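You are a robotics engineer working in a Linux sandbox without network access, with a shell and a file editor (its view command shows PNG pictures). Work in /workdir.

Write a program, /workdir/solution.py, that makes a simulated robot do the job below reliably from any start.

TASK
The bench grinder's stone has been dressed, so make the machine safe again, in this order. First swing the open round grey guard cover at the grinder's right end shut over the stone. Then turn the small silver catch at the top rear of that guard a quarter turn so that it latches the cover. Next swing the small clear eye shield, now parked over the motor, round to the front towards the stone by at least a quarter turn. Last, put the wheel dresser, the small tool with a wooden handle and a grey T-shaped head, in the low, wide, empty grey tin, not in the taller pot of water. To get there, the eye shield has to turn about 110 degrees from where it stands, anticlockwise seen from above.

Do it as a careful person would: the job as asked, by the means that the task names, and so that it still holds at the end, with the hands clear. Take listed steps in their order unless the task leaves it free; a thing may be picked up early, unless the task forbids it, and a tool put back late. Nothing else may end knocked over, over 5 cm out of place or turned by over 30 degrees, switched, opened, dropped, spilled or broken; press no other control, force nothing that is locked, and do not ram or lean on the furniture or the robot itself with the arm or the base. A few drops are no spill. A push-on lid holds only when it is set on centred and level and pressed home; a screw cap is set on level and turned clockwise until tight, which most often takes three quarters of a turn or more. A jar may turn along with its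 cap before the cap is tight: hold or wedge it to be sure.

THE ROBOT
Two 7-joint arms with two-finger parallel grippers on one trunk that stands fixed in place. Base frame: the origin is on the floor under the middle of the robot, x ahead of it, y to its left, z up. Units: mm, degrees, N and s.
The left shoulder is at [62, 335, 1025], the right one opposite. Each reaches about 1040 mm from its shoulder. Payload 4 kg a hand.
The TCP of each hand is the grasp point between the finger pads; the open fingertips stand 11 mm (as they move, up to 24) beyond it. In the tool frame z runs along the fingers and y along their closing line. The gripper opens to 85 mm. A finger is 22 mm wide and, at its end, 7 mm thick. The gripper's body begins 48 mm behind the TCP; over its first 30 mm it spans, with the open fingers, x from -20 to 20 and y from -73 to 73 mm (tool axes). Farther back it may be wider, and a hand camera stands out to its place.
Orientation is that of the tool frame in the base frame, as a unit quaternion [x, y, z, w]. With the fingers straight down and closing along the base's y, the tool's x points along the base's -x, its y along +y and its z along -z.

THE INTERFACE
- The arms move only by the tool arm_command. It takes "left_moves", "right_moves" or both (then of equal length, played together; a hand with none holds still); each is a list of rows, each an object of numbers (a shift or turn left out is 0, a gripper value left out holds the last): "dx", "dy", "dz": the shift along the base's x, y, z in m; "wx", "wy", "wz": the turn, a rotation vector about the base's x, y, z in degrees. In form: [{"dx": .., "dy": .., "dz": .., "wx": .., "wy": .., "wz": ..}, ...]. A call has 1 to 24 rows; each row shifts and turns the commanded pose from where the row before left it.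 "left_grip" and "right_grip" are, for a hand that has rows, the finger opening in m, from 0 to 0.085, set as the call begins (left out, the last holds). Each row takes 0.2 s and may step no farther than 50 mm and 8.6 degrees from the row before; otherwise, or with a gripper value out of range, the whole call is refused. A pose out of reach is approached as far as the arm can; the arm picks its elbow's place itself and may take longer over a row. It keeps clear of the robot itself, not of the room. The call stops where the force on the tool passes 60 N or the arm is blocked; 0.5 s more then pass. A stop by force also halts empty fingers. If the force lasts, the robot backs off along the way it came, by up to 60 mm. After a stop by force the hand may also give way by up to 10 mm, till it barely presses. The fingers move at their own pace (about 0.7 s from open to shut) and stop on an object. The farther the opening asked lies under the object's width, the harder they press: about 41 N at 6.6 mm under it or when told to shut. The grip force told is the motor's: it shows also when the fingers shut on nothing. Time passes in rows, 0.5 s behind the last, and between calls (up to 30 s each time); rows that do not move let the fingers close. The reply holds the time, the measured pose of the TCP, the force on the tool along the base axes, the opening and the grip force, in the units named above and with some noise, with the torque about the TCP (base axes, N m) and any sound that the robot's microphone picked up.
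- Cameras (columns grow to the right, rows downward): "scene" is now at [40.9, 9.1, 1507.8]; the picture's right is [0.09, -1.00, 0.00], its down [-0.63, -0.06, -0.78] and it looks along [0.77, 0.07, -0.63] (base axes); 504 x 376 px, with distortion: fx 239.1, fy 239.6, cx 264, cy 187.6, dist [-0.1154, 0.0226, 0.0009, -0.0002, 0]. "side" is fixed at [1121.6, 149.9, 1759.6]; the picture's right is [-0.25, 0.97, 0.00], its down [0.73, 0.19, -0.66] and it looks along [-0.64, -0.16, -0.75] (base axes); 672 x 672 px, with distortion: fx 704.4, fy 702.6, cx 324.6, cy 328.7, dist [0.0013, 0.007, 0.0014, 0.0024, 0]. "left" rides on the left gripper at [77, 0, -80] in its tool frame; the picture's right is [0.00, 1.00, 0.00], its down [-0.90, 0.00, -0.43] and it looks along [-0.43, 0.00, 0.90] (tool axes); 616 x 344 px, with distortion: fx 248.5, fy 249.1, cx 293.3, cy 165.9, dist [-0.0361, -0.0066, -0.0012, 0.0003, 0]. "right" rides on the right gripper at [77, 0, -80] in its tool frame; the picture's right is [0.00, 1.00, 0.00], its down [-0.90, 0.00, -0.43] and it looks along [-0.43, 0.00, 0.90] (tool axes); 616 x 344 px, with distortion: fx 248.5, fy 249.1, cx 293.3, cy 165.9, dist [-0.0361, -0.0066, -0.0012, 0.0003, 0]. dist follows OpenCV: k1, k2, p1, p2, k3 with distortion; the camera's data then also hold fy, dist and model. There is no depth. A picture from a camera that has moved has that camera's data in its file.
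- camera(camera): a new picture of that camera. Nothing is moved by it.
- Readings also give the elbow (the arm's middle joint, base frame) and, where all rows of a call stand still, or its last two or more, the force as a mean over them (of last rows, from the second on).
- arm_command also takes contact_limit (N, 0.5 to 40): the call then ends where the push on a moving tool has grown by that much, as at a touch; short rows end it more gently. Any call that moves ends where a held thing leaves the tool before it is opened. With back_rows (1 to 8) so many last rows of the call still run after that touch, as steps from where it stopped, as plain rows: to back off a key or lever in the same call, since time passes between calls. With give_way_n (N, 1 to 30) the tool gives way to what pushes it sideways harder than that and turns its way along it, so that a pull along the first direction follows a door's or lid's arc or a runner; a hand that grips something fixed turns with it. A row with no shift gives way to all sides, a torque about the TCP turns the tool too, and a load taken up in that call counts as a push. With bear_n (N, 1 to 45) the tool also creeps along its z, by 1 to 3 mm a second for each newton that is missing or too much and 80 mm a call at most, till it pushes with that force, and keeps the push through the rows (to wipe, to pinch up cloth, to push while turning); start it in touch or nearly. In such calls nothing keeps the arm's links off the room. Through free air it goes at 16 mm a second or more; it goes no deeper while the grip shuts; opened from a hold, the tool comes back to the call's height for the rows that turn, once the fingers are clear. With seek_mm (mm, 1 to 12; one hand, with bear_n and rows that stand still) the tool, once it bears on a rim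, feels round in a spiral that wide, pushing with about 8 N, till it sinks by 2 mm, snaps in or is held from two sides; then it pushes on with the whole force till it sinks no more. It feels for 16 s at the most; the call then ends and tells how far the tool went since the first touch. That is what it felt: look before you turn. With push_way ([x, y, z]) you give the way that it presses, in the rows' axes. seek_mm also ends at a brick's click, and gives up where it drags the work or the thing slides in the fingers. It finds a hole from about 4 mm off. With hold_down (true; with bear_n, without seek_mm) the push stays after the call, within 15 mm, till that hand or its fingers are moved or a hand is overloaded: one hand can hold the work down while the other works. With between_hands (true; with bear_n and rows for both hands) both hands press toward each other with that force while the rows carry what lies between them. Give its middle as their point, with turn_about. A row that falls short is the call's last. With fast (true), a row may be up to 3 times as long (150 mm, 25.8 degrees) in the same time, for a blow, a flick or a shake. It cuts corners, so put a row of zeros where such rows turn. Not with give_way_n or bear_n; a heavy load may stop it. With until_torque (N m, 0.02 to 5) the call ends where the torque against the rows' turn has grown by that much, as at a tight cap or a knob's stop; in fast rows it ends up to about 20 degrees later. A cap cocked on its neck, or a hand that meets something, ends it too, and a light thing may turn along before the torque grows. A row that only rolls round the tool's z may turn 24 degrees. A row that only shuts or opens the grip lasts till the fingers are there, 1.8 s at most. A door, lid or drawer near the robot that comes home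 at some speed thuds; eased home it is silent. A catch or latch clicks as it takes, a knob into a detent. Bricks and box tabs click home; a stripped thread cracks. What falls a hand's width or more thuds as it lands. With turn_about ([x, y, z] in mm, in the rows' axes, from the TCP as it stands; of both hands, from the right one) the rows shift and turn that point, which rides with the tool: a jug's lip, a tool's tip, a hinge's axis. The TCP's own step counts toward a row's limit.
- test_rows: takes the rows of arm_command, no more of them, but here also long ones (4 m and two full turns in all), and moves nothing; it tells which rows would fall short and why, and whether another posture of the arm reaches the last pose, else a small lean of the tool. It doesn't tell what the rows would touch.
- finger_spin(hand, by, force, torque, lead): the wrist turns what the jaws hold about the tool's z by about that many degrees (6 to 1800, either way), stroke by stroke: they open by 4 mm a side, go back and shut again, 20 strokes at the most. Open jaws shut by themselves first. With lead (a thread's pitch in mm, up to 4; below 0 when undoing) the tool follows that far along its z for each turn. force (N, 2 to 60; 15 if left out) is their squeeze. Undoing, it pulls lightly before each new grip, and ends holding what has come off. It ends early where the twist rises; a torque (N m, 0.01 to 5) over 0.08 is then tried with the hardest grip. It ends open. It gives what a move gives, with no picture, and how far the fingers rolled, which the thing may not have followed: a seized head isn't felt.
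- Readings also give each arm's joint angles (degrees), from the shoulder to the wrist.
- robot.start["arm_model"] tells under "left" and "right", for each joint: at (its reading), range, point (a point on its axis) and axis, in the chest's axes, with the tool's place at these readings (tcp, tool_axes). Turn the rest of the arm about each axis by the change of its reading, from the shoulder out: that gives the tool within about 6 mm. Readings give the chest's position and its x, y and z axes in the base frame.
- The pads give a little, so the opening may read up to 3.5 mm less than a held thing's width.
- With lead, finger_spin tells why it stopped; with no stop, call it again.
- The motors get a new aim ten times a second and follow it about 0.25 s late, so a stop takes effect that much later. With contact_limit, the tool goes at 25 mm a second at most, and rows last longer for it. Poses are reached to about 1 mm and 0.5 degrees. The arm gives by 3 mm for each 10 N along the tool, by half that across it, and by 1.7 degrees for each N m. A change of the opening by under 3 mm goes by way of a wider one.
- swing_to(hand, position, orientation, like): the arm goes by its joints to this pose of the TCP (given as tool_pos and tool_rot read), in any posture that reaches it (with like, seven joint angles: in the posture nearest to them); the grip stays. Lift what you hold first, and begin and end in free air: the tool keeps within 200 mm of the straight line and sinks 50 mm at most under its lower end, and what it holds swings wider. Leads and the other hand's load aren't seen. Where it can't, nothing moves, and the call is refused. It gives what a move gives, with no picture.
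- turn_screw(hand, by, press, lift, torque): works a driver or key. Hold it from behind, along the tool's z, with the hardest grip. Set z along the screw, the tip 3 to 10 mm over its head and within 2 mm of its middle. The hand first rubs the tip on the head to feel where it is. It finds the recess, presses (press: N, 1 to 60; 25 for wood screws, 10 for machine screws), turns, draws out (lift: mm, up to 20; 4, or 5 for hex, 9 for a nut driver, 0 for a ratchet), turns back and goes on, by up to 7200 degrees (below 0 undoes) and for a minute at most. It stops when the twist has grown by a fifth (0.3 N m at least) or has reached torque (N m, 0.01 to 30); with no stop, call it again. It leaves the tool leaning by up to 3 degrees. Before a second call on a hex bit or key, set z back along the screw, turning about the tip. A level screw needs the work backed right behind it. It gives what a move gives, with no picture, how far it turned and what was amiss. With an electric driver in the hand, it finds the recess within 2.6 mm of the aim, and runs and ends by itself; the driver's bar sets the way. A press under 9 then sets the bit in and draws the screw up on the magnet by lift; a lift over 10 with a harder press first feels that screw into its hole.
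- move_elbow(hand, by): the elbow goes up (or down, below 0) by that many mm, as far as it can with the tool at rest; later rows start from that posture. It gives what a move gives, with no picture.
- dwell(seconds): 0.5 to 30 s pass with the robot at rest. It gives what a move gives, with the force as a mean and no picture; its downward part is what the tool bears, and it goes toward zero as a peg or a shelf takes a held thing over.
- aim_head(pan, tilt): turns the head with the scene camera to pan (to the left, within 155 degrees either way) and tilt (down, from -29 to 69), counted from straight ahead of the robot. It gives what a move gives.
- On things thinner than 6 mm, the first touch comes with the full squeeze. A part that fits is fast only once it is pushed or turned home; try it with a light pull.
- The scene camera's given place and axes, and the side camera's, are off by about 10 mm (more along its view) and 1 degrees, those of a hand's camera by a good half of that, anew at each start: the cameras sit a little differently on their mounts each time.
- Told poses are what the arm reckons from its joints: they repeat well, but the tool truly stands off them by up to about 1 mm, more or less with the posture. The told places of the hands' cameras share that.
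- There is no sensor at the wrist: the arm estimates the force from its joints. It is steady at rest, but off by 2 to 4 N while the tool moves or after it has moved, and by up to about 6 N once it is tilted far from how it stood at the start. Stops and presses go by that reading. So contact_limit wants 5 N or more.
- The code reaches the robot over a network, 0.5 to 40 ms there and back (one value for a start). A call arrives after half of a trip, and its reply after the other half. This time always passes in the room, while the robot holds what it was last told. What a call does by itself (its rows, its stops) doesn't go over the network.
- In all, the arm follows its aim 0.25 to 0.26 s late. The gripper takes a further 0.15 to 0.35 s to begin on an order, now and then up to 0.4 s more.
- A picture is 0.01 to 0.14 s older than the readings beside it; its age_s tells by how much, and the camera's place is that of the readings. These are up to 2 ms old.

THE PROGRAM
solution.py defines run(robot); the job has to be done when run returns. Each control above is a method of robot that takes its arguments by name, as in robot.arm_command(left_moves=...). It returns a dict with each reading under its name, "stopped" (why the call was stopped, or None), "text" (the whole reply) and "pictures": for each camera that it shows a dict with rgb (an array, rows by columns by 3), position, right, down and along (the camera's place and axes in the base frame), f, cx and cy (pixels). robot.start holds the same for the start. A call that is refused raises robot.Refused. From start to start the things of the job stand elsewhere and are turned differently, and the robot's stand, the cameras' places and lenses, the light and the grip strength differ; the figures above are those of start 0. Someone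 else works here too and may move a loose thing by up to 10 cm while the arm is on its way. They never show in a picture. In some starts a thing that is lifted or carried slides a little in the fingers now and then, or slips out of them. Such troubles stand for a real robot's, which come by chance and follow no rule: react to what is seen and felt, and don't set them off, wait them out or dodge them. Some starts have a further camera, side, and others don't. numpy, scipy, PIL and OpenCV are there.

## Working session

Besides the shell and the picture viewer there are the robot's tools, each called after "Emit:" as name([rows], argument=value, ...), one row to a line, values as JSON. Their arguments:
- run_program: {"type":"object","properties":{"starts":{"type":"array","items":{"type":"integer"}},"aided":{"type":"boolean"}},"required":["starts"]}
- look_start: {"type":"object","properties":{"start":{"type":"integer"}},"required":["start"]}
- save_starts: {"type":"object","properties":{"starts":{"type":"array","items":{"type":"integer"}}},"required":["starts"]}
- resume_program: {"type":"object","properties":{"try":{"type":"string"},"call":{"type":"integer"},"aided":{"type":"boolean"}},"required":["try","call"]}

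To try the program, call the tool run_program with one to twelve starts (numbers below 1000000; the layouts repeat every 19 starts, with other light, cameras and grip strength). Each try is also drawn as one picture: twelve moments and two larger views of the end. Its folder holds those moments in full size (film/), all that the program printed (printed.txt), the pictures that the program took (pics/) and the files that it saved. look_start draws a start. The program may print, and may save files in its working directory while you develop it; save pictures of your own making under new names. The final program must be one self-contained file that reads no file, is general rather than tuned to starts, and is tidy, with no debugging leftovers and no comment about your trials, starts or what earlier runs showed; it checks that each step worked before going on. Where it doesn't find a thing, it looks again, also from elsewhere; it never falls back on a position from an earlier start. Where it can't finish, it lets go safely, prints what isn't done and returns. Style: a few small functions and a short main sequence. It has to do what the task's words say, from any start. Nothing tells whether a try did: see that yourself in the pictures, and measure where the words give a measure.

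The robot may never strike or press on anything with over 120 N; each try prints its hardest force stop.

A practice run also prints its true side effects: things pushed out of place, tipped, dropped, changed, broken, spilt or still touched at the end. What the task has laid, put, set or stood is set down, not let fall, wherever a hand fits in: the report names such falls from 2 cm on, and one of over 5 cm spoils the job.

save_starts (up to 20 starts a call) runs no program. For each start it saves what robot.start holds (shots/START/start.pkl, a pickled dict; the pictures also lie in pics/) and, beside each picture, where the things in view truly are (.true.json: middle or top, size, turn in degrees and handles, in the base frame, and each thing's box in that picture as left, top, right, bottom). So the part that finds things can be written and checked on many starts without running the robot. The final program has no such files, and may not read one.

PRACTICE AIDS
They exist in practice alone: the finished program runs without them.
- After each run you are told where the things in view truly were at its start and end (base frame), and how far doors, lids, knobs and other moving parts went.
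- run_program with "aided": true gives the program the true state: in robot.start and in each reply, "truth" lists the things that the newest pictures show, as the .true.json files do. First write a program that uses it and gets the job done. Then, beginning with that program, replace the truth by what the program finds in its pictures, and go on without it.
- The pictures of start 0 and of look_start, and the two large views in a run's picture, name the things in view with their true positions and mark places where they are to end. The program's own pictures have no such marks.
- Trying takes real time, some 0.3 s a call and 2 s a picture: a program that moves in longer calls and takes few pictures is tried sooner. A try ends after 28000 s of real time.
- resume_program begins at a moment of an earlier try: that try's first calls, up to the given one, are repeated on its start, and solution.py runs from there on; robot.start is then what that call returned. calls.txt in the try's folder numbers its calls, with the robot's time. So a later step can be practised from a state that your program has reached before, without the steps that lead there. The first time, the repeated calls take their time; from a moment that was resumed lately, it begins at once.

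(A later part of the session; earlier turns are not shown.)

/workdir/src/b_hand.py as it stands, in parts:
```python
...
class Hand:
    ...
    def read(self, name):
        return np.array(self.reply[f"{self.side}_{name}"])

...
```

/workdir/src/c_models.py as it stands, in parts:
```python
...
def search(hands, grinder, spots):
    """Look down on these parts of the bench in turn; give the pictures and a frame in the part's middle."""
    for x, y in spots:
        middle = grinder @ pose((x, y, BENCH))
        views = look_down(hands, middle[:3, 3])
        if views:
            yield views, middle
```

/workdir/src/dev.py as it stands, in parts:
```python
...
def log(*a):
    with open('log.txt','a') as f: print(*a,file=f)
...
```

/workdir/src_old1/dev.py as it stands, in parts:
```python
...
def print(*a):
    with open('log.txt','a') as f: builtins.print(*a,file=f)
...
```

View /workdir/runs/012_start15/film.png

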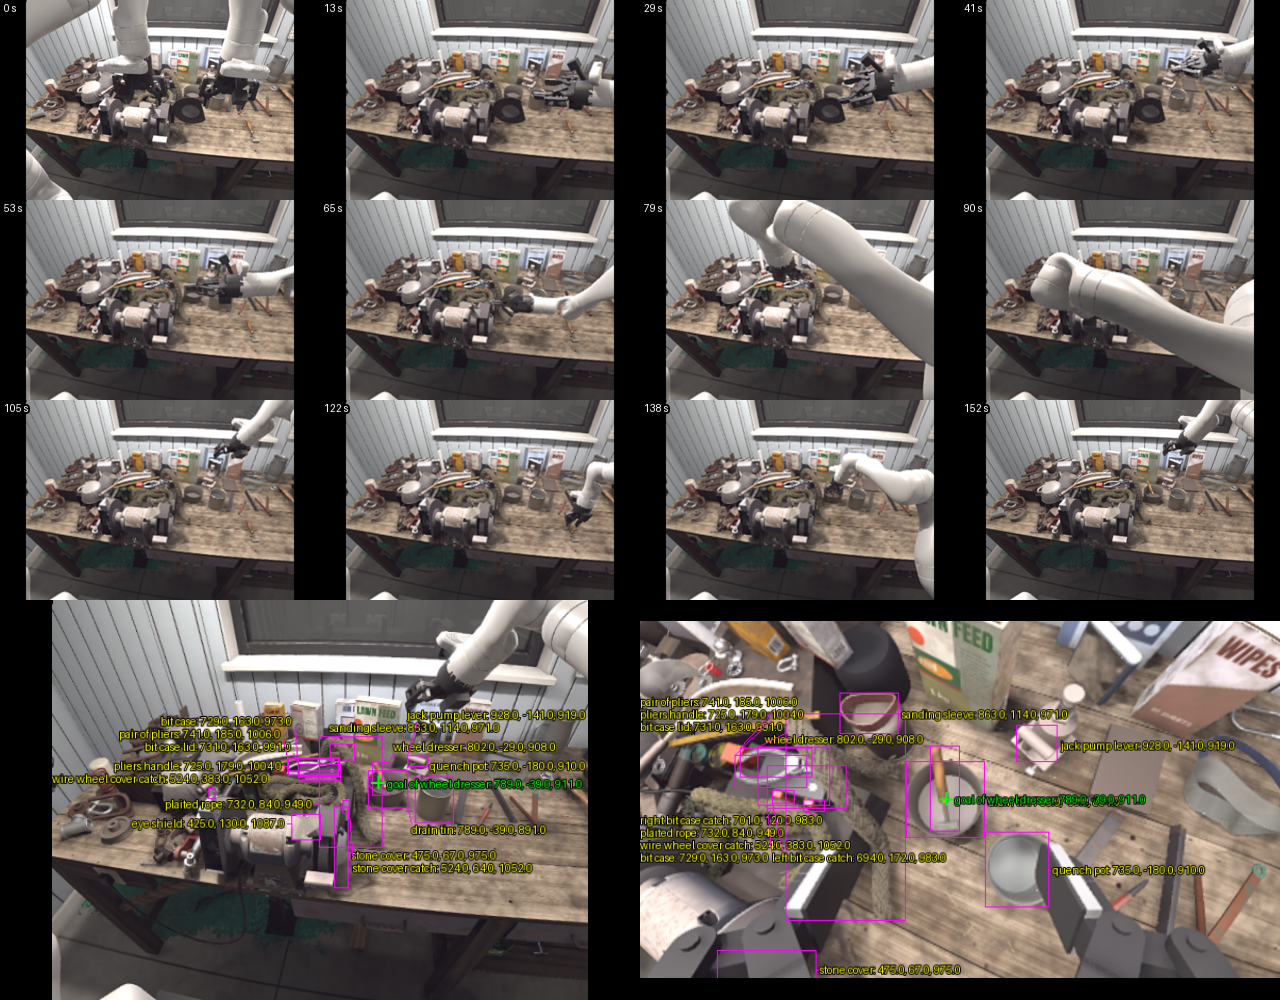

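Emit:
run_program(starts=[100,101,102,103,104,105,106,107,108,109])

```text
start 100: the program ran to its end; ended at 170 s after 101 calls; force stops 0; side effects: none; picture: runs/013_start100/film.png
truly, at the start (base frame, mm): stone cover middle [610.0, 82.0, 975.0], turned to 85.0 degrees (shut 0.0, open 85.0); stone cover catch middle [583.0, 164.0, 1054.0], turned to 90.0 degrees (shut 0.0, open 90.0); eye shield middle [513.0, 264.0, 1087.0], turned to 0.0 degrees (shut 0.0, open 125.0); wheel dresser middle [622.0, -320.0, 869.0], turned -95.0 degrees; drain tin middle [873.0, 54.0, 891.0], turned -90.0 degrees; tool rest middle [429.0, 211.0, 966.0], slid to 0.0 (shut 0.0, open 16.0); grinding wheel middle [519.0, 197.0, 975.0], turned to 0.0 degrees (shut 0.0, open 360.0); wire wheel middle [519.0, 444.0, 975.0], turned to 0.0 degrees (shut 0.0, open 360.0); grinder switch middle [456.0, 322.0, 897.0], turned to -13.0 degrees (shut -13.0, open 13.0); wire wheel cover catch middle [574.0, 483.0, 1052.0], turned to 0.0 degrees (shut 0.0, open 90.0); wire wheel cover middle [528.0, 480.0, 978.0], turned to 0.0 degrees (shut 0.0, open 85.0); plaited rope middle [676.0, 304.0, 982.0]; plaited rope middle [671.0, 258.0, 971.0]; plaited rope middle [700.0, 285.0, 986.0]; plaited rope middle [610.0, 453.0, 883.0]; left bit case catch middle [744.0, 272.0, 983.0], turned to -0.0 degrees (shut 0.0, open 70.0)
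truly, at the end (base frame, mm): stone cover middle [525.0, 167.0, 975.0], turned to -0.0 degrees (shut 0.0, open 85.0); stone cover catch middle [574.0, 164.0, 1052.0], turned to -0.0 degrees (shut 0.0, open 90.0); eye shield middle [475.0, 230.0, 1087.0], turned to 109.0 degrees (shut 0.0, open 125.0); wheel dresser middle [888.0, 55.0, 907.0], turned 179.0 degrees; drain tin middle [874.0, 55.0, 891.0], turned -90.0 degrees; quench pot middle [785.0, -80.0, 910.0], turned -90.0 degrees; wire wheel cover catch middle [574.0, 483.0, 1052.0], turned to 0.0 degrees (shut 0.0, open 90.0); plaited rope middle [782.0, 184.0, 949.0]; right bit case catch middle [751.0, 220.0, 983.0], turned to -0.0 degrees (shut 0.0, open 70.0); wire wheel cover middle [528.0, 480.0, 978.0], turned to 0.0 degrees (shut 0.0, open 85.0); jack pump lever middle [978.0, -41.0, 919.0], turned to -0.0 degrees (shut -8.0, open 40.0); jack ram middle [1016.0, -60.0, 951.0], slid to -0.0 (shut 0.0, open 70.0); wire wheel middle [519.0, 444.0, 975.0], turned to 0.0 degrees (shut 0.0, open 360.0); bit case lid middle [781.0, 263.0, 991.0], turned to -0.0 degrees (shut 0.0, open 110.0); pliers handle middle [775.0, 279.0, 1004.0], turned to 0.0 degrees (shut 0.0, open 30.0); pair of pliers middle [791.0, 285.0, 1006.0], turned -68.0 degrees
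truly, parts that move: stone cover turns from 0 (shut) to 85 (open) degrees: 85 at the start, -0 to 85 on the way, -0 at the end; stone cover catch turns from 0 (shut) to 90 (open) degrees: 90 at the start, -0 to 90 on the way, -0 at the end; eye shield turns from 0 (shut) to 125 (open) degrees: 0 at the start, 0 to 109 on the way, 109 at the end; tool rest slides from 0 (shut) to 16 (open) mm: 0 at the start, 0 to 0 on the way, 0 at the end; grinding wheel turns from 0 (shut) to 360 (open) degrees: 0 at the start, 0 to 0 on the way, 0 at the end; wire wheel turns from 0 (shut) to 360 (open) degrees: 0 at the start, 0 to 0 on the way, 0 at the end; grinder switch turns from -13 (shut) to 13 (open) degrees: -13 at the start, -13 to -13 on the way, -13 at the end; wire wheel cover catch turns from 0 (shut) to 90 (open) degrees: 0 at the start, 0 to 0 on the way, 0 at the end
retries: []

start 101: the program ran to its end; ended at 177 s after 106 calls; force stops 0; side effects: none; picture: runs/013_start101/film.png
truly, at the start (base frame, mm): stone cover middle [711.0, 182.0, 975.0], turned to 85.0 degrees (shut 0.0, open 85.0); stone cover catch middle [683.0, 264.0, 1054.0], turned to 90.0 degrees (shut 0.0, open 90.0); eye shield middle [613.0, 364.0, 1087.0], turned to 0.0 degrees (shut 0.0, open 125.0); wheel dresser middle [672.0, 4.0, 869.0], turned 27.0 degrees; drain tin middle [942.0, 167.0, 891.0], turned 105.0 degrees; tool rest middle [529.0, 311.0, 966.0], slid to 0.0 (shut 0.0, open 16.0); grinding wheel middle [619.0, 297.0, 975.0], turned to 0.0 degrees (shut 0.0, open 360.0); grinder switch middle [556.0, 422.0, 897.0], turned to -13.0 degrees (shut -13.0, open 13.0); wire wheel middle [620.0, 544.0, 975.0], turned to 0.0 degrees (shut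 0.0, open 360.0)
truly, at the end (base frame, mm): stone cover middle [625.0, 267.0, 975.0], turned to -0.0 degrees (shut 0.0, open 85.0); stone cover catch middle [674.0, 264.0, 1052.0], turned to -0.0 degrees (shut 0.0, open 90.0); eye shield middle [576.0, 329.0, 1087.0], turned to 111.7 degrees (shut 0.0, open 125.0); wheel dresser middle [955.0, 160.0, 907.0], turned 151.0 degrees; drain tin middle [943.0, 166.0, 891.0], turned 106.0 degrees; right bit case catch middle [851.0, 320.0, 983.0], turned to -0.0 degrees (shut 0.0, open 70.0); plaited rope middle [882.0, 284.0, 949.0]; bit case lid middle [881.0, 363.0, 991.0], turned to -0.0 degrees (shut 0.0, open 110.0); pliers handle middle [875.0, 379.0, 1004.0], turned to 0.0 degrees (shut 0.0, open 30.0); plaited rope middle [771.0, 358.0, 971.0]; left bit case catch middle [844.0, 372.0, 983.0], turned to -0.0 degrees (shut 0.0, open 70.0); pair of pliers middle [891.0, 385.0, 1006.0], turned -68.0 degrees; plaited rope middle [800.0, 385.0, 986.0]; bit case middle [879.0, 363.0, 973.0], turned -82.0 degrees; grinding wheel middle [619.0, 297.0, 975.0], turned to 0.0 degrees (shut 0.0, open 360.0); plaited rope middle [776.0, 404.0, 982.0]
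truly, parts that move: stone cover turns from 0 (shut) to 85 (open) degrees: 85 at the start, -0 to 85 on the way, -0 at the end; stone cover catch turns from 0 (shut) to 90 (open) degrees: 90 at the start, -0 to 90 on the way, -0 at the end; eye shield turns from 0 (shut) to 125 (open) degrees: 0 at the start, 0 to 111.7 on the way, 111.7 at the end; tool rest slides from 0 (shut) to 16 (open) mm: 0 at the start, 0 to 0 on the way, 0 at the end; grinding wheel turns from 0 (shut) to 360 (open) degrees: 0 at the start, 0 to 0 on the way, 0 at the end; grinder switch turns from -13 (shut) to 13 (open) degrees: -13 at the start, -13 to -13 on the way, -13 at the end; wire wheel turns from 0 (shut) to 360 (open) degrees: 0 at the start, 0 to 0 on the way, 0 at the end; wire wheel cover turns from 0 (shut) to 85 (open) degrees: 0 at the start, 0 to 0 on the way, 0 at the end
retries: []

start 102: the program ran to its end; ended at 176 s after 100 calls; force stops 0; side effects: none; picture: runs/013_start102/film.png
truly, at the start (base frame, mm): stone cover middle [490.0, -373.0, 975.0], turned to 85.0 degrees (shut 0.0, open 85.0); stone cover catch middle [528.0, -296.0, 1054.0], turned to 90.0 degrees (shut 0.0, open 90.0); eye shield middle [549.0, -176.0, 1087.0], turned to 0.0 degrees (shut 0.0, open 125.0); wheel dresser middle [206.0, -534.0, 869.0], turned -113.0 degrees; drain tin middle [704.0, -582.0, 891.0], turned -40.0 degrees; tool rest middle [453.0, -155.0, 966.0], slid to 0.0 (shut 0.0, open 16.0); tool rest wing nut middle [478.0, -147.0, 942.0], turned to 0.0 degrees (shut 0.0, open 180.0); wire wheel middle [681.0, -53.0, 975.0], turned to 0.0 degrees (shut 0.0, open 360.0); grinding wheel middle [507.0, -228.0, 975.0], turned to 0.0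 degrees (shut 0.0, open 360.0); wire wheel cover catch middle [747.0, -64.0, 1052.0], turned to 0.0 degrees (shut 0.0, open 90.0); grinder switch middle [550.0, -94.0, 897.0], turned to -13.0 degrees (shut -13.0, open 13.0); wire wheel cover middle [713.0, -34.0, 978.0], turned to 0.0 degrees (shut 0.0, open 85.0); quench pot middle [499.0, -612.0, 910.0], turned -135.0 degrees; plaited rope middle [657.0, -292.0, 971.0]; right bit case catch middle [687.0, -375.0, 983.0], turned to -0.0 degrees (shut 0.0, open 70.0); plaited rope middle [684.0, -423.0, 949.0]
truly, at the end (base frame, mm): stone cover middle [489.0, -253.0, 975.0], turned to -0.0 degrees (shut 0.0, open 85.0); stone cover catch middle [522.0, -289.0, 1052.0], turned to -0.0 degrees (shut 0.0, open 90.0); eye shield middle [498.0, -174.0, 1087.0], turned to 111.8 degrees (shut 0.0, open 125.0); wheel dresser middle [719.0, -585.0, 907.0], turned 165.0 degrees; drain tin middle [704.0, -582.0, 891.0], turned -40.0 degrees; plaited rope middle [684.0, -423.0, 949.0]; right bit case catch middle [687.0, -375.0, 983.0], turned to -0.0 degrees (shut 0.0, open 70.0); lawn feed carton middle [810.0, -658.0, 982.0], turned -147.0 degrees; sanding sleeve middle [797.0, -494.0, 971.0], turned -115.0 degrees; jack ram middle [676.0, -761.0, 951.0], slid to -0.0 (shut 0.0, open 70.0); quench pot middle [499.0, -612.0, 910.0], turned -135.0 degrees; jack pump lever middle [663.0, -721.0, 919.0], turned to -0.0 degrees (shut -8.0, open 40.0); bit case lid middle [738.0, -366.0, 991.0], turned to -0.0 degrees (shut 0.0, open 110.0); pair of pliers middle [761.0, -358.0, 1006.0], turned -113.0 degrees; pliers handle middle [745.0, -351.0, 1004.0], turned to 0.0 degrees (shut 0.0, open 30.0); bit case middle [737.0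, -365.0, 973.0], turned -127.0 degrees
truly, parts that move: stone cover turns from 0 (shut) to 85 (open) degrees: 85 at the start, -0 to 85 on the way, -0 at the end; stone cover catch turns from 0 (shut) to 90 (open) degrees: 90 at the start, -0 to 90 on the way, -0 at the end; eye shield turns from 0 (shut) to 125 (open) degrees: 0 at the start, 0 to 111.8 on the way, 111.8 at the end; tool rest slides from 0 (shut) to 16 (open) mm: 0 at the start, 0 to 0 on the way, 0 at the end; tool rest wing nut turns from 0 (shut) to 180 (open) degrees: 0 at the start, 0 to 0 on the way, 0 at the end; wire wheel turns from 0 (shut) to 360 (open) degrees: 0 at the start, 0 to 0 on the way, 0 at the end; grinding wheel turns from 0 (shut) to 360 (open) degrees: 0 at the start, 0 to 0 on the way, 0 at the end; wire wheel cover catch turns from 0 (shut) to 90 (open) degrees: 0 at the start, 0 to 0 on the way, 0 at the end
retries: []

start 103: the program ran to its end; ended at 163 s after 101 calls; force stops 0; side effects: none; picture: runs/013_start103/film.png
truly, at the start (base frame, mm): stone cover middle [610.0, 82.0, 975.0], turned to 85.0 degrees (shut 0.0, open 85.0); stone cover catch middle [583.0, 164.0, 1054.0], turned to 90.0 degrees (shut 0.0, open 90.0); eye shield middle [513.0, 264.0, 1087.0], turned to 0.0 degrees (shut 0.0, open 125.0); wheel dresser middle [518.0, -221.0, 869.0], turned -160.0 degrees; drain tin middle [873.0, 54.0, 891.0], turned -90.0 degrees; tool rest middle [429.0, 211.0, 966.0], slid to 0.0 (shut 0.0, open 16.0); tool rest wing nut middle [442.0, 234.0, 942.0], turned to 0.0 degrees (shut 0.0, open 180.0); grinding wheel middle [519.0, 197.0, 975.0], turned to 0.0 degrees (shut 0.0, open 360.0); wire wheel middle [519.0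, 444.0, 975.0], turned to 0.0 degrees (shut 0.0, open 360.0); grinder switch middle [456.0, 322.0, 897.0], turned to -13.0 degrees (shut -13.0, open 13.0); wire wheel cover catch middle [574.0, 483.0, 1052.0], turned to 0.0 degrees (shut 0.0, open 90.0); wire wheel cover middle [528.0, 480.0, 978.0], turned to 0.0 degrees (shut 0.0, open 85.0); plaited rope middle [671.0, 258.0, 971.0]; plaited rope middle [676.0, 304.0, 982.0]; plaited rope middle [700.0, 285.0, 986.0]; left bit case catch middle [744.0, 272.0, 983.0], turned to -0.0 degrees (shut 0.0, open 70.0)
truly, at the end (base frame, mm): stone cover middle [525.0, 167.0, 975.0], turned to -0.0 degrees (shut 0.0, open 85.0); stone cover catch middle [574.0, 164.0, 1052.0], turned to -0.0 degrees (shut 0.0, open 90.0); eye shield middle [475.0, 229.0, 1087.0], turned to 111.3 degrees (shut 0.0, open 125.0); wheel dresser middle [887.0, 62.0, 908.0], turned -150.0 degrees; drain tin middle [873.0, 55.0, 891.0], turned -90.0 degrees; quench pot middle [785.0, -80.0, 910.0], turned -90.0 degrees; wire wheel cover catch middle [574.0, 483.0, 1052.0], turned to 0.0 degrees (shut 0.0, open 90.0); plaited rope middle [782.0, 184.0, 949.0]; right bit case catch middle [751.0, 220.0, 983.0], turned to -0.0 degrees (shut 0.0, open 70.0); wire wheel cover middle [528.0, 480.0, 978.0], turned to 0.0 degrees (shut 0.0, open 85.0); wire wheel middle [519.0, 444.0, 975.0], turned to 0.0 degrees (shut 0.0, open 360.0); jack pump lever middle [978.0, -41.0, 919.0], turned to -0.0 degrees (shut -8.0, open 40.0); jack ram middle [1016.0, -60.0, 951.0], slid to -0.0 (shut 0.0, open 70.0); bit case lid middle [781.0, 263.0, 991.0], turned to -0.0 degrees (shut 0.0, open 110.0); pliers handle middle [775.0, 279.0, 1004.0], turned to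 0.0 degrees (shut 0.0, open 30.0); pair of pliers middle [791.0, 285.0, 1006.0], turned -68.0 degrees
truly, parts that move: stone cover turns from 0 (shut) to 85 (open) degrees: 85 at the start, -0 to 85 on the way, -0 at the end; stone cover catch turns from 0 (shut) to 90 (open) degrees: 90 at the start, -0 to 90 on the way, -0 at the end; eye shield turns from 0 (shut) to 125 (open) degrees: 0 at the start, 0 to 111.3 on the way, 111.3 at the end; tool rest slides from 0 (shut) to 16 (open) mm: 0 at the start, 0 to 0 on the way, 0 at the end; tool rest wing nut turns from 0 (shut) to 180 (open) degrees: 0 at the start, 0 to 0 on the way, 0 at the end; grinding wheel turns from 0 (shut) to 360 (open) degrees: 0 at the start, 0 to 0 on the way, 0 at the end; wire wheel turns from 0 (shut) to 360 (open) degrees: 0 at the start, 0 to 0 on the way, 0 at the end; grinder switch turns from -13 (shut) to 13 (open) degrees: -13 at the start, -13 to -13 on the way, -13 at the end
retries: []

start 104: the program ran to its end; ended at 174 s after 102 calls; force stops 0; side effects: none; picture: runs/013_start104/film.png
truly, at the start (base frame, mm): stone cover middle [661.0, 232.0, 975.0], turned to 85.0 degrees (shut 0.0, open 85.0); stone cover catch middle [633.0, 314.0, 1054.0], turned to 90.0 degrees (shut 0.0, open 90.0); eye shield middle [563.0, 414.0, 1087.0], turned to 0.0 degrees (shut 0.0, open 125.0); wheel dresser middle [544.0, 63.0, 869.0], turned 103.0 degrees; drain tin middle [923.0, 204.0, 891.0], turned -90.0 degrees; tool rest middle [479.0, 361.0, 966.0], slid to 0.0 (shut 0.0, open 16.0); grinding wheel middle [569.0, 347.0, 975.0], turned to 0.0 degrees (shut 0.0, open 360.0); grinder switch middle [506.0, 472.0, 897.0], turned to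 -13.0 degrees (shut -13.0, open 13.0); wire wheel middle [570.0, 594.0, 975.0], turned to 0.0 degrees (shut 0.0, open 360.0); wire wheel cover catch middle [624.0, 633.0, 1052.0], turned to 0.0 degrees (shut 0.0, open 90.0); wire wheel cover middle [578.0, 630.0, 978.0], turned to 0.0 degrees (shut 0.0, open 85.0); plaited rope middle [721.0, 408.0, 971.0]; plaited rope middle [726.0, 454.0, 982.0]
truly, at the end (base frame, mm): stone cover middle [575.0, 317.0, 975.0], turned to -0.0 degrees (shut 0.0, open 85.0); stone cover catch middle [624.0, 314.0, 1052.0], turned to -0.0 degrees (shut 0.0, open 90.0); eye shield middle [526.0, 379.0, 1087.0], turned to 112.1 degrees (shut 0.0, open 125.0); wheel dresser middle [935.0, 196.0, 907.0], turned 149.0 degrees; drain tin middle [924.0, 204.0, 891.0], turned -90.0 degrees; right bit case catch middle [801.0, 370.0, 983.0], turned to -0.0 degrees (shut 0.0, open 70.0); plaited rope middle [832.0, 334.0, 949.0]; bit case lid middle [831.0, 413.0, 991.0], turned to -0.0 degrees (shut 0.0, open 110.0); pliers handle middle [825.0, 429.0, 1004.0], turned to 0.0 degrees (shut 0.0, open 30.0); pair of pliers middle [841.0, 435.0, 1006.0], turned -68.0 degrees; left bit case catch middle [794.0, 422.0, 983.0], turned to -0.0 degrees (shut 0.0, open 70.0); plaited rope middle [721.0, 408.0, 971.0]; bit case middle [829.0, 413.0, 973.0], turned -82.0 degrees; plaited rope middle [750.0, 435.0, 986.0]; quench pot middle [835.0, 70.0, 910.0], turned -90.0 degrees; sanding sleeve middle [963.0, 364.0, 971.0], turned -70.0 degrees
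truly, parts that move: stone cover turns from 0 (shut) to 85 (open) degrees: 85 at the start, -0 to 85 on the way, -0 at the end; stone cover catch turns from 0 (shut) to 90 (open) degrees: 90 at the start, -0 to 90 on the way, -0 at the end; eye shield turns from 0 (shut) to 125 (open) degrees: 0 at the start, 0 to 112.1 on the way, 112.1 at the end; tool rest slides from 0 (shut) to 16 (open) mm: 0 at the start, 0 to 0 on the way, 0 at the end; grinding wheel turns from 0 (shut) to 360 (open) degrees: 0 at the start, 0 to 0 on the way, 0 at the end; grinder switch turns from -13 (shut) to 13 (open) degrees: -13 at the start, -13 to -13 on the way, -13 at the end; wire wheel turns from 0 (shut) to 360 (open) degrees: 0 at the start, 0 to 0 on the way, 0 at the end; wire wheel cover catch turns from 0 (shut) to 90 (open) degrees: 0 at the start, 0 to 0 on the way, 0 at the end
retries: []

start 105: the program ran to its end; ended at 176 s after 102 calls; force stops 0; side effects: none; picture: runs/013_start105/film.png
truly, at the start (base frame, mm): stone cover middle [561.0, 332.0, 975.0], turned to 85.0 degrees (shut 0.0, open 85.0); stone cover catch middle [533.0, 414.0, 1054.0], turned to 90.0 degrees (shut 0.0, open 90.0); eye shield middle [463.0, 514.0, 1087.0], turned to 0.0 degrees (shut 0.0, open 125.0); wheel dresser middle [500.0, 134.0, 869.0], turned -114.0 degrees; drain tin middle [823.0, 304.0, 891.0], turned -90.0 degrees; tool rest middle [379.0, 461.0, 966.0], slid to 0.0 (shut 0.0, open 16.0); grinding wheel middle [469.0, 447.0, 975.0], turned to 0.0 degrees (shut 0.0, open 360.0); grinder switch middle [406.0, 572.0, 897.0], turned to -13.0 degrees (shut -13.0, open 13.0); wire wheel middle [470.0, 694.0, 975.0], turned to 0.0 degrees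 (shut 0.0, open 360.0); plaited rope middle [621.0, 508.0, 971.0]; wire wheel cover catch middle [524.0, 733.0, 1052.0], turned to 0.0 degrees (shut 0.0, open 90.0); plaited rope middle [626.0, 554.0, 982.0]; plaited rope middle [650.0, 535.0, 986.0]; wire wheel cover middle [478.0, 730.0, 978.0], turned to 0.0 degrees (shut 0.0, open 85.0); left bit case catch middle [694.0, 522.0, 983.0], turned to -0.0 degrees (shut 0.0, open 70.0); upturned wooden box middle [659.0, 529.0, 910.0], turned -90.0 degrees
truly, at the end (base frame, mm): stone cover middle [475.0, 417.0, 975.0], turned to -0.0 degrees (shut 0.0, open 85.0); stone cover catch middle [524.0, 414.0, 1052.0], turned to -0.0 degrees (shut 0.0, open 90.0); eye shield middle [426.0, 479.0, 1087.0], turned to 111.5 degrees (shut 0.0, open 125.0); wheel dresser middle [835.0, 312.0, 907.0], turned -150.0 degrees; drain tin middle [824.0, 304.0, 891.0], turned -90.0 degrees; right bit case catch middle [701.0, 470.0, 983.0], turned to -0.0 degrees (shut 0.0, open 70.0); plaited rope middle [732.0, 434.0, 949.0]; bit case lid middle [731.0, 513.0, 991.0], turned to -0.0 degrees (shut 0.0, open 110.0); quench pot middle [735.0, 170.0, 910.0], turned -90.0 degrees; pliers handle middle [725.0, 529.0, 1004.0], turned to 0.0 degrees (shut 0.0, open 30.0); pair of pliers middle [741.0, 535.0, 1006.0], turned -68.0 degrees; sanding sleeve middle [863.0, 464.0, 971.0], turned -70.0 degrees; left bit case catch middle [694.0, 522.0, 983.0], turned to -0.0 degrees (shut 0.0, open 70.0); bit case middle [729.0, 513.0, 973.0], turned -82.0 degrees; plaited rope middle [621.0, 508.0, 971.0]; plaited rope middle [650.0, 535.0, 986.0]
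truly, parts that move: stone cover turns from 0 (shut) to 85 (open) degrees: 85 at the start, -0 to 85 on the way, -0 at the end; stone cover catch turns from 0 (shut) to 90 (open) degrees: 90 at the start, -0 to 90 on the way, -0 at the end; eye shield turns from 0 (shut) to 125 (open) degrees: 0 at the start, 0 to 111.5 on the way, 111.5 at the end; tool rest slides from 0 (shut) to 16 (open) mm: 0 at the start, 0 to 0 on the way, 0 at the end; grinding wheel turns from 0 (shut) to 360 (open) degrees: 0 at the start, 0 to 0 on the way, 0 at the end; grinder switch turns from -13 (shut) to 13 (open) degrees: -13 at the start, -13 to -13 on the way, -13 at the end; wire wheel turns from 0 (shut) to 360 (open) degrees: 0 at the start, 0 to 0 on the way, 0 at the end; wire wheel cover catch turns from 0 (shut) to 90 (open) degrees: 0 at the start, 0 to 0 on the way, 0 at the end
retries: []

start 106: the program ran to its end; ended at 215 s after 133 calls; force stops 0; side effects: none; picture: runs/013_start106/film.png
truly, at the start (base frame, mm): stone cover middle [510.0, -18.0, 975.0], turned to 85.0 degrees (shut 0.0, open 85.0); stone cover catch middle [483.0, 64.0, 1054.0], turned to 90.0 degrees (shut 0.0, open 90.0); eye shield middle [413.0, 164.0, 1087.0], turned to 0.0 degrees (shut 0.0, open 125.0); wheel dresser middle [528.0, -287.0, 869.0], turned 6.0 degrees; drain tin middle [773.0, -46.0, 891.0], turned -90.0 degrees; tool rest middle [329.0, 111.0, 966.0], slid to 0.0 (shut 0.0, open 16.0); grinding wheel middle [419.0, 97.0, 975.0], turned to 0.0 degrees (shut 0.0, open 360.0); tool rest wing nut middle [342.0, 134.0, 942.0], turned to 0.0 degrees (shut 0.0, open 180.0); wire wheel cover catch middle [474.0, 383.0, 1052.0], turned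 to 0.0 degrees (shut 0.0, open 90.0); wire wheel middle [419.0, 344.0, 975.0], turned to 0.0 degrees (shut 0.0, open 360.0); grinder switch middle [356.0, 222.0, 897.0], turned to -13.0 degrees (shut -13.0, open 13.0); wire wheel cover middle [428.0, 380.0, 978.0], turned to 0.0 degrees (shut 0.0, open 85.0); plaited rope middle [571.0, 158.0, 971.0]; plaited rope middle [576.0, 204.0, 982.0]; plaited rope middle [600.0, 185.0, 986.0]; left bit case catch middle [644.0, 172.0, 983.0], turned to -0.0 degrees (shut 0.0, open 70.0)
truly, at the end (base frame, mm): stone cover middle [425.0, 67.0, 975.0], turned to -0.0 degrees (shut 0.0, open 85.0); stone cover catch middle [474.0, 64.0, 1052.0], turned to -0.0 degrees (shut 0.0, open 90.0); eye shield middle [376.0, 128.0, 1087.0], turned to 112.6 degrees (shut 0.0, open 125.0); wheel dresser middle [785.0, -39.0, 906.0], turned -152.0 degrees; drain tin middle [772.0, -46.0, 891.0], turned -90.0 degrees; quench pot middle [685.0, -180.0, 910.0], turned -90.0 degrees; wire wheel cover catch middle [474.0, 383.0, 1052.0], turned to 0.0 degrees (shut 0.0, open 90.0); plaited rope middle [682.0, 84.0, 949.0]; right bit case catch middle [651.0, 120.0, 983.0], turned to -0.0 degrees (shut 0.0, open 70.0); jack ram middle [916.0, -160.0, 951.0], slid to -0.0 (shut 0.0, open 70.0); jack pump lever middle [878.0, -141.0, 919.0], turned to -0.0 degrees (shut -8.0, open 40.0); lawn feed carton middle [938.0, 7.0, 982.0], turned -102.0 degrees; sanding sleeve middle [813.0, 114.0, 971.0], turned -70.0 degrees; wire wheel cover middle [428.0, 380.0, 978.0], turned to 0.0 degrees (shut 0.0, open 85.0); bolt middle [375.0, 590.0, 866.0], turned -80.0 degrees; bit case lid middle [681.0, 163.0, 991.0], turned to -0.0 degrees (shut 0.0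, open 110.0)
truly, parts that move: stone cover turns from 0 (shut) to 85 (open) degrees: 85 at the start, -0 to 85 on the way, -0 at the end; stone cover catch turns from 0 (shut) to 90 (open) degrees: 90 at the start, -0 to 90 on the way, -0 at the end; eye shield turns from 0 (shut) to 125 (open) degrees: 0 at the start, 0 to 112.6 on the way, 112.6 at the end; tool rest slides from 0 (shut) to 16 (open) mm: 0 at the start, 0 to 0 on the way, 0 at the end; grinding wheel turns from 0 (shut) to 360 (open) degrees: 0 at the start, 0 to 0 on the way, 0 at the end; tool rest wing nut turns from 0 (shut) to 180 (open) degrees: 0 at the start, 0 to 0 on the way, 0 at the end; wire wheel cover catch turns from 0 (shut) to 90 (open) degrees: 0 at the start, 0 to 0 on the way, 0 at the end; wire wheel turns from 0 (shut) to 360 (open) degrees: 0 at the start, 0 to 0 on the way, 0 at the end
retries: ['the dresser has slipped out of the fingers']

start 107: the program ran to its end; ended at 153 s after 99 calls; force stops 0; side effects: none; picture: runs/013_start107/film.png
truly, at the start (base frame, mm): stone cover middle [610.0, -18.0, 975.0], turned to 85.0 degrees (shut 0.0, open 85.0); stone cover catch middle [583.0, 64.0, 1054.0], turned to 90.0 degrees (shut 0.0, open 90.0); eye shield middle [513.0, 164.0, 1087.0], turned to 0.0 degrees (shut 0.0, open 125.0); wheel dresser middle [609.0, -241.0, 869.0], turned -125.0 degrees; drain tin middle [867.0, -28.0, 891.0], turned 172.0 degrees; tool rest middle [429.0, 111.0, 966.0], slid to 0.0 (shut 0.0, open 16.0); grinding wheel middle [519.0, 97.0, 975.0], turned to 0.0 degrees (shut 0.0, open 360.0); wire wheel middle [519.0, 344.0, 975.0], turned to 0.0 degrees (shut 0.0, open 360.0); wire wheel cover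 catch middle [574.0, 383.0, 1052.0], turned to 0.0 degrees (shut 0.0, open 90.0); grinder switch middle [456.0, 222.0, 897.0], turned to -13.0 degrees (shut -13.0, open 13.0); wire wheel cover middle [528.0, 380.0, 978.0], turned to 0.0 degrees (shut 0.0, open 85.0); plaited rope middle [676.0, 204.0, 982.0]; plaited rope middle [671.0, 158.0, 971.0]
truly, at the end (base frame, mm): stone cover middle [525.0, 67.0, 975.0], turned to -0.0 degrees (shut 0.0, open 85.0); stone cover catch middle [574.0, 64.0, 1052.0], turned to -0.0 degrees (shut 0.0, open 90.0); eye shield middle [475.0, 129.0, 1087.0], turned to 111.0 degrees (shut 0.0, open 125.0); wheel dresser middle [882.0, -19.0, 908.0], turned -150.0 degrees; drain tin middle [868.0, -28.0, 891.0], turned 173.0 degrees; right bit case catch middle [751.0, 120.0, 983.0], turned to -0.0 degrees (shut 0.0, open 70.0); plaited rope middle [782.0, 84.0, 949.0]; quench pot middle [785.0, -180.0, 910.0], turned -90.0 degrees; bit case lid middle [781.0, 163.0, 991.0], turned to -0.0 degrees (shut 0.0, open 110.0); sanding sleeve middle [913.0, 114.0, 971.0], turned -70.0 degrees; pair of pliers middle [791.0, 185.0, 1006.0], turned -68.0 degrees; pliers handle middle [775.0, 179.0, 1004.0], turned to 0.0 degrees (shut 0.0, open 30.0); jack pump lever middle [978.0, -141.0, 919.0], turned to -0.0 degrees (shut -8.0, open 40.0); jack ram middle [1016.0, -160.0, 951.0], slid to -0.0 (shut 0.0, open 70.0); lawn feed carton middle [1038.0, 7.0, 982.0], turned -102.0 degrees; bit case middle [779.0, 163.0, 973.0], turned -82.0 degrees
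truly, parts that move: stone cover turns from 0 (shut) to 85 (open) degrees: 85 at the start, -0 to 85 on the way, -0 at the end; stone cover catch turns from 0 (shut) to 90 (open) degrees: 90 at the start, -0 to 90 on the way, -0 at the end; eye shield turns from 0 (shut) to 125 (open) degrees: 0 at the start, 0 to 111 on the way, 111 at the end; tool rest slides from 0 (shut) to 16 (open) mm: 0 at the start, 0 to 0 on the way, 0 at the end; grinding wheel turns from 0 (shut) to 360 (open) degrees: 0 at the start, 0 to 0 on the way, 0 at the end; wire wheel turns from 0 (shut) to 360 (open) degrees: 0 at the start, 0 to 0 on the way, 0 at the end; wire wheel cover catch turns from 0 (shut) to 90 (open) degrees: 0 at the start, 0 to 0 on the way, 0 at the end; grinder switch turns from -13 (shut) to 13 (open) degrees: -13 at the start, -13 to -13 on the way, -13 at the end
retries: []

start 108: the program ran to its end; ended at 180 s after 102 calls; force stops 0; side effects: none; picture: runs/013_start108/film.png
truly, at the start (base frame, mm): stone cover middle [660.0, 132.0, 975.0], turned to 85.0 degrees (shut 0.0, open 85.0); stone cover catch middle [633.0, 214.0, 1054.0], turned to 90.0 degrees (shut 0.0, open 90.0); eye shield middle [563.0, 314.0, 1087.0], turned to 0.0 degrees (shut 0.0, open 125.0); wheel dresser middle [631.0, -325.0, 869.0], turned 45.0 degrees; drain tin middle [903.0, 121.0, 891.0], turned 101.0 degrees; tool rest middle [479.0, 261.0, 966.0], slid to 0.0 (shut 0.0, open 16.0); tool rest wing nut middle [492.0, 284.0, 942.0], turned to 0.0 degrees (shut 0.0, open 180.0); grinding wheel middle [569.0, 247.0, 975.0], turned to 0.0 degrees (shut 0.0, open 360.0); grinder switch middle [506.0, 372.0, 897.0], turned to -13.0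 degrees (shut -13.0, open 13.0); wire wheel middle [570.0, 494.0, 975.0], turned to 0.0 degrees (shut 0.0, open 360.0)
truly, at the end (base frame, mm): stone cover middle [575.0, 217.0, 975.0], turned to -0.0 degrees (shut 0.0, open 85.0); stone cover catch middle [624.0, 214.0, 1052.0], turned to -0.0 degrees (shut 0.0, open 90.0); eye shield middle [526.0, 278.0, 1087.0], turned to 112.8 degrees (shut 0.0, open 125.0); wheel dresser middle [917.0, 125.0, 907.0], turned -154.0 degrees; drain tin middle [904.0, 121.0, 891.0], turned 101.0 degrees; quench pot middle [835.0, -30.0, 910.0], turned -90.0 degrees; right bit case catch middle [801.0, 270.0, 983.0], turned to -0.0 degrees (shut 0.0, open 70.0); plaited rope middle [832.0, 234.0, 949.0]; wire wheel cover catch middle [624.0, 533.0, 1052.0], turned to 0.0 degrees (shut 0.0, open 90.0); wire wheel cover middle [578.0, 530.0, 978.0], turned to 0.0 degrees (shut 0.0, open 85.0); bit case lid middle [831.0, 313.0, 991.0], turned to -0.0 degrees (shut 0.0, open 110.0); wire wheel middle [570.0, 494.0, 975.0], turned to 0.0 degrees (shut 0.0, open 360.0); pliers handle middle [825.0, 329.0, 1004.0], turned to 0.0 degrees (shut 0.0, open 30.0); jack pump lever middle [1028.0, 9.0, 919.0], turned to -0.0 degrees (shut -8.0, open 40.0); pair of pliers middle [841.0, 335.0, 1006.0], turned -68.0 degrees; jack ram middle [1066.0, -10.0, 951.0], slid to -0.0 (shut 0.0, open 70.0)
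truly, parts that move: stone cover turns from 0 (shut) to 85 (open) degrees: 85 at the start, -0 to 85 on the way, -0 at the end; stone cover catch turns from 0 (shut) to 90 (open) degrees: 90 at the start, -0 to 90 on the way, -0 at the end; eye shield turns from 0 (shut) to 125 (open) degrees: 0 at the start, 0 to 112.8 on the way, 112.8 at the end; tool rest slides from 0 (shut) to 16 (open) mm: 0 at the start, 0 to 0 on the way, 0 at the end; tool rest wing nut turns from 0 (shut) to 180 (open) degrees: 0 at the start, 0 to 0 on the way, 0 at the end; grinding wheel turns from 0 (shut) to 360 (open) degrees: 0 at the start, 0 to 0 on the way, 0 at the end; grinder switch turns from -13 (shut) to 13 (open) degrees: -13 at the start, -13 to -13 on the way, -13 at the end; wire wheel turns from 0 (shut) to 360 (open) degrees: 0 at the start, 0 to 0 on the way, 0 at the end
retries: []

start 109: the program ran to its end; ended at 164 s after 101 calls; force stops 0; side effects: none; picture: runs/013_start109/film.png
truly, at the start (base frame, mm): stone cover middle [660.0, 32.0, 975.0], turned to 85.0 degrees (shut 0.0, open 85.0); stone cover catch middle [633.0, 114.0, 1054.0], turned to 90.0 degrees (shut 0.0, open 90.0); eye shield middle [563.0, 214.0, 1087.0], turned to 0.0 degrees (shut 0.0, open 125.0); wheel dresser middle [690.0, -177.0, 869.0], turned -116.0 degrees; drain tin middle [923.0, 4.0, 891.0], turned -90.0 degrees; tool rest middle [479.0, 161.0, 966.0], slid to 0.0 (shut 0.0, open 16.0); tool rest wing nut middle [492.0, 184.0, 942.0], turned to 0.0 degrees (shut 0.0, open 180.0); grinding wheel middle [569.0, 147.0, 975.0], turned to 0.0 degrees (shut 0.0, open 360.0); grinder switch middle [506.0, 272.0, 897.0], turned to -13.0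 degrees (shut -13.0, open 13.0); wire wheel middle [569.0, 394.0, 975.0], turned to 0.0 degrees (shut 0.0, open 360.0); wire wheel cover catch middle [624.0, 433.0, 1052.0], turned to 0.0 degrees (shut 0.0, open 90.0); wire wheel cover middle [578.0, 430.0, 978.0], turned to 0.0 degrees (shut 0.0, open 85.0)
truly, at the end (base frame, mm): stone cover middle [575.0, 117.0, 975.0], turned to -0.0 degrees (shut 0.0, open 85.0); stone cover catch middle [624.0, 114.0, 1052.0], turned to -0.0 degrees (shut 0.0, open 90.0); eye shield middle [526.0, 178.0, 1087.0], turned to 112.8 degrees (shut 0.0, open 125.0); wheel dresser middle [937.0, 13.0, 908.0], turned -151.0 degrees; drain tin middle [923.0, 5.0, 891.0], turned -90.0 degrees; quench pot middle [835.0, -130.0, 910.0], turned -90.0 degrees; right bit case catch middle [801.0, 170.0, 983.0], turned to -0.0 degrees (shut 0.0, open 70.0); plaited rope middle [832.0, 134.0, 949.0]; jack pump lever middle [1028.0, -91.0, 919.0], turned to -0.0 degrees (shut -8.0, open 40.0); bit case lid middle [831.0, 213.0, 991.0], turned to -0.0 degrees (shut 0.0, open 110.0); jack ram middle [1066.0, -110.0, 951.0], slid to -0.0 (shut 0.0, open 70.0); pliers handle middle [825.0, 229.0, 1004.0], turned to 0.0 degrees (shut 0.0, open 30.0); pair of pliers middle [841.0, 235.0, 1006.0], turned -68.0 degrees; sanding sleeve middle [963.0, 164.0, 971.0], turned -70.0 degrees; left bit case catch middle [794.0, 222.0, 983.0], turned to -0.0 degrees (shut 0.0, open 70.0); bit case middle [829.0, 213.0, 973.0], turned -82.0 degrees
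truly, parts that move: stone cover turns from 0 (shut) to 85 (open) degrees: 85 at the start, -0 to 85 on the way, -0 at the end; stone cover catch turns from 0 (shut) to 90 (open) degrees: 90 at the start, -0 to 90 on the way, -0 at the end; eye shield turns from 0 (shut) to 125 (open) degrees: 0 at the start, 0 to 112.8 on the way, 112.8 at the end; tool rest slides from 0 (shut) to 16 (open) mm: 0 at the start, 0 to 0 on the way, 0 at the end; tool rest wing nut turns from 0 (shut) to 180 (open) degrees: 0 at the start, 0 to 0 on the way, 0 at the end; grinding wheel turns from 0 (shut) to 360 (open) degrees: 0 at the start, 0 to 0 on the way, 0 at the end; grinder switch turns from -13 (shut) to 13 (open) degrees: -13 at the start, -13 to -13 on the way, -13 at the end; wire wheel turns from 0 (shut) to 360 (open) degrees: 0 at the start, 0 to 0 on the way, 0 at the end
retries: []
```

```bash
cd /workdir && cat > audit.py <<'E'
import sys,glob,re
for d in sorted(glob.glob(f'/workdir/runs/{sys.argv[1]}*'),key=lambda d:int(d.split('start')[-1])):
    L=open(d+'/log.txt').read().split('\n'); out=[]
    for l in L:
        w=l.split()
        if not w or not l[0].isupper(): continue
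        if w[0]=='FAILED': out.append('!'+' '.join(w[3:6]))
        elif w[0] in('COVER',): out.append('gap'+w[2])
        elif w[0]=='CATCH': out.append('c'+w[2])
        elif w[0]=='SHIELD': out.append('s'+w[2][1:])
        elif w[0] in('WAY','BRING'): out.append(w[1])
        else: out.append(w[0][:2]+w[1][1:])
    q=[list(map(int,re.search(r' q \[([^]]*)\]',l)[1].split())) for l in L if ' q [' in l]
    e=[(float(m[1]),l.split()[2]) for l in L if ' move ' in l and 'stopped' not in l and (m:=re.search(r'err ([\d.]+)',l))]
    print(d.split('start')[-1],' '.join(out),'| q2 %d q3 %d'%(max(abs(x[1]) for x in q),max(abs(x[2]) for x in q)),'ref',sum('refused 4' in l for l in L),sum('refused 1' in l for l in L),[x for x in e if x[0]>5],[l.split("['")[1][:30] for l in L if "['" in l and 'heard' in l])
E
python audit.py 013; sed -n '/^HELD/,/^FAILED/p' runs/013_start106/log.txt | head -8 | sed 's/  */ /g' | cut -c1-170; grep DRESSER runs/013_start106/log.txt
```

```text
100 GR.83 gap0.1 c91.4 s.89 TI.83 IN.42 DR.92 right HO.90 LO.84 HE.85 low RI.59 IN.84 | q2 70 q3 34 ref 1 0 [] []
101 GR.88 gap-0.1 c91.2 s.76 TI.76 IN.36 DR.91 left HO.83 LO.75 HE.77 low RI.62 IN.84 | q2 68 q3 32 ref 2 0 [(6.6, '160.7')] []
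102 GR.80 gap-0.5 c91.4 s.85 TI.71 IN.47 DR.94 right HO.87 LO.80 HE.74 low RI.64 IN.82 | q2 44 q3 38 ref 1 1 [(5.4, '162.0')] []
103 GR.86 gap-0.4 c90.8 s.89 TI.81 IN.41 DR.90 right HO.88 LO.87 HE.84 low RI.67 IN.84 | q2 71 q3 34 ref 1 0 [] []
104 GR.84 gap-1.0 c91.2 s.86 TI.85 IN.48 DR.90 left HO.88 LO.80 HE.70 low RI.66 IN.82 | q2 66 q3 20 ref 1 0 [] []
105 GR.87 gap-0.9 c90.6 s.84 TI.85 IN.43 DR.94 left HO.86 LO.80 HE.77 low RI.66 IN.81 | q2 60 q3 19 ref 1 0 [] ["heard: thud'] "]
106 GR.85 gap-1.1 c90.8 s.84 TI.84 IN.40 DR.92 right HO.90 LO.90 HE.71 low !has slipped out TI.85 IN.41 DR.93 right HO.86 LO.78 HE.78 low RI.69 IN.83 | q2 52 q3 58 ref 1 0 [] []
107 GR.86 gap-1.8 c91.3 s.91 TI.80 IN.38 DR.95 right HO.90 LO.82 HE.85 low RI.68 IN.83 | q2 61 q3 34 ref 1 0 [(5.4, '137.5')] ["heard: thud'] "]
108 GR.88 gap-0.3 c90.9 s.84 TI.78 IN.34 DR.94 right HO.89 LO.81 HE.81 low RI.59 IN.85 | q2 76 q3 37 ref 1 0 [(228.9, '148.7')] []
109 GR.85 gap-0.1 c91.1 s.83 TI.82 IN.42 DR.93 right HO.92 LO.86 HE.87 low RI.67 IN.84 | q2 79 q3 80 ref 1 0 [] ["heard: thud'] "]
HELD 0.71 at [ 525.1 -283.8 969.1] 5.7 err 
BRING low
 r move 141.6 [ 107.2 -354.3 58.4] err 1.2 0.2 F [1.6, -0.3, -2.1] w 17.7 41.6 q [ 30 39 52 65 -24 102 -159] 
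 r move 145.1 [ 57.1 -253.4 57.9] err 333.8 56.7 F [0.1, -0.2, -1.3] w 0.0 33.7 q [ 75 25 42 98 28 67 -124] stopped in row 15 (right hand): the held thing left the tool; 
 r move 147.6 [ 362. -116.1 59.3] err 1.1 0.2 F [1.3, 0.4, -1.9] w 0.0 33.9 q [ 45 46 21 62 32 43 -67] 
 r move 149.7 [ 362.1 -117.2 14.5] err 2.0 0.1 F [1.6, -0.1, -1.3] w 0.0 33.4 q [ 46 48 24 66 33 37 -72] 
FAILED the dresser has slipped out of the fingers
HELD 0.78 at [ 456. -225.1 968.7] 100.1 err 
DRESSER 0.92 at [ 525.9 -286.7  870. ] 6.0 err 
DRESSER 0.93 at [ 457.4 -226.7  870. ] 99.5 err 
```

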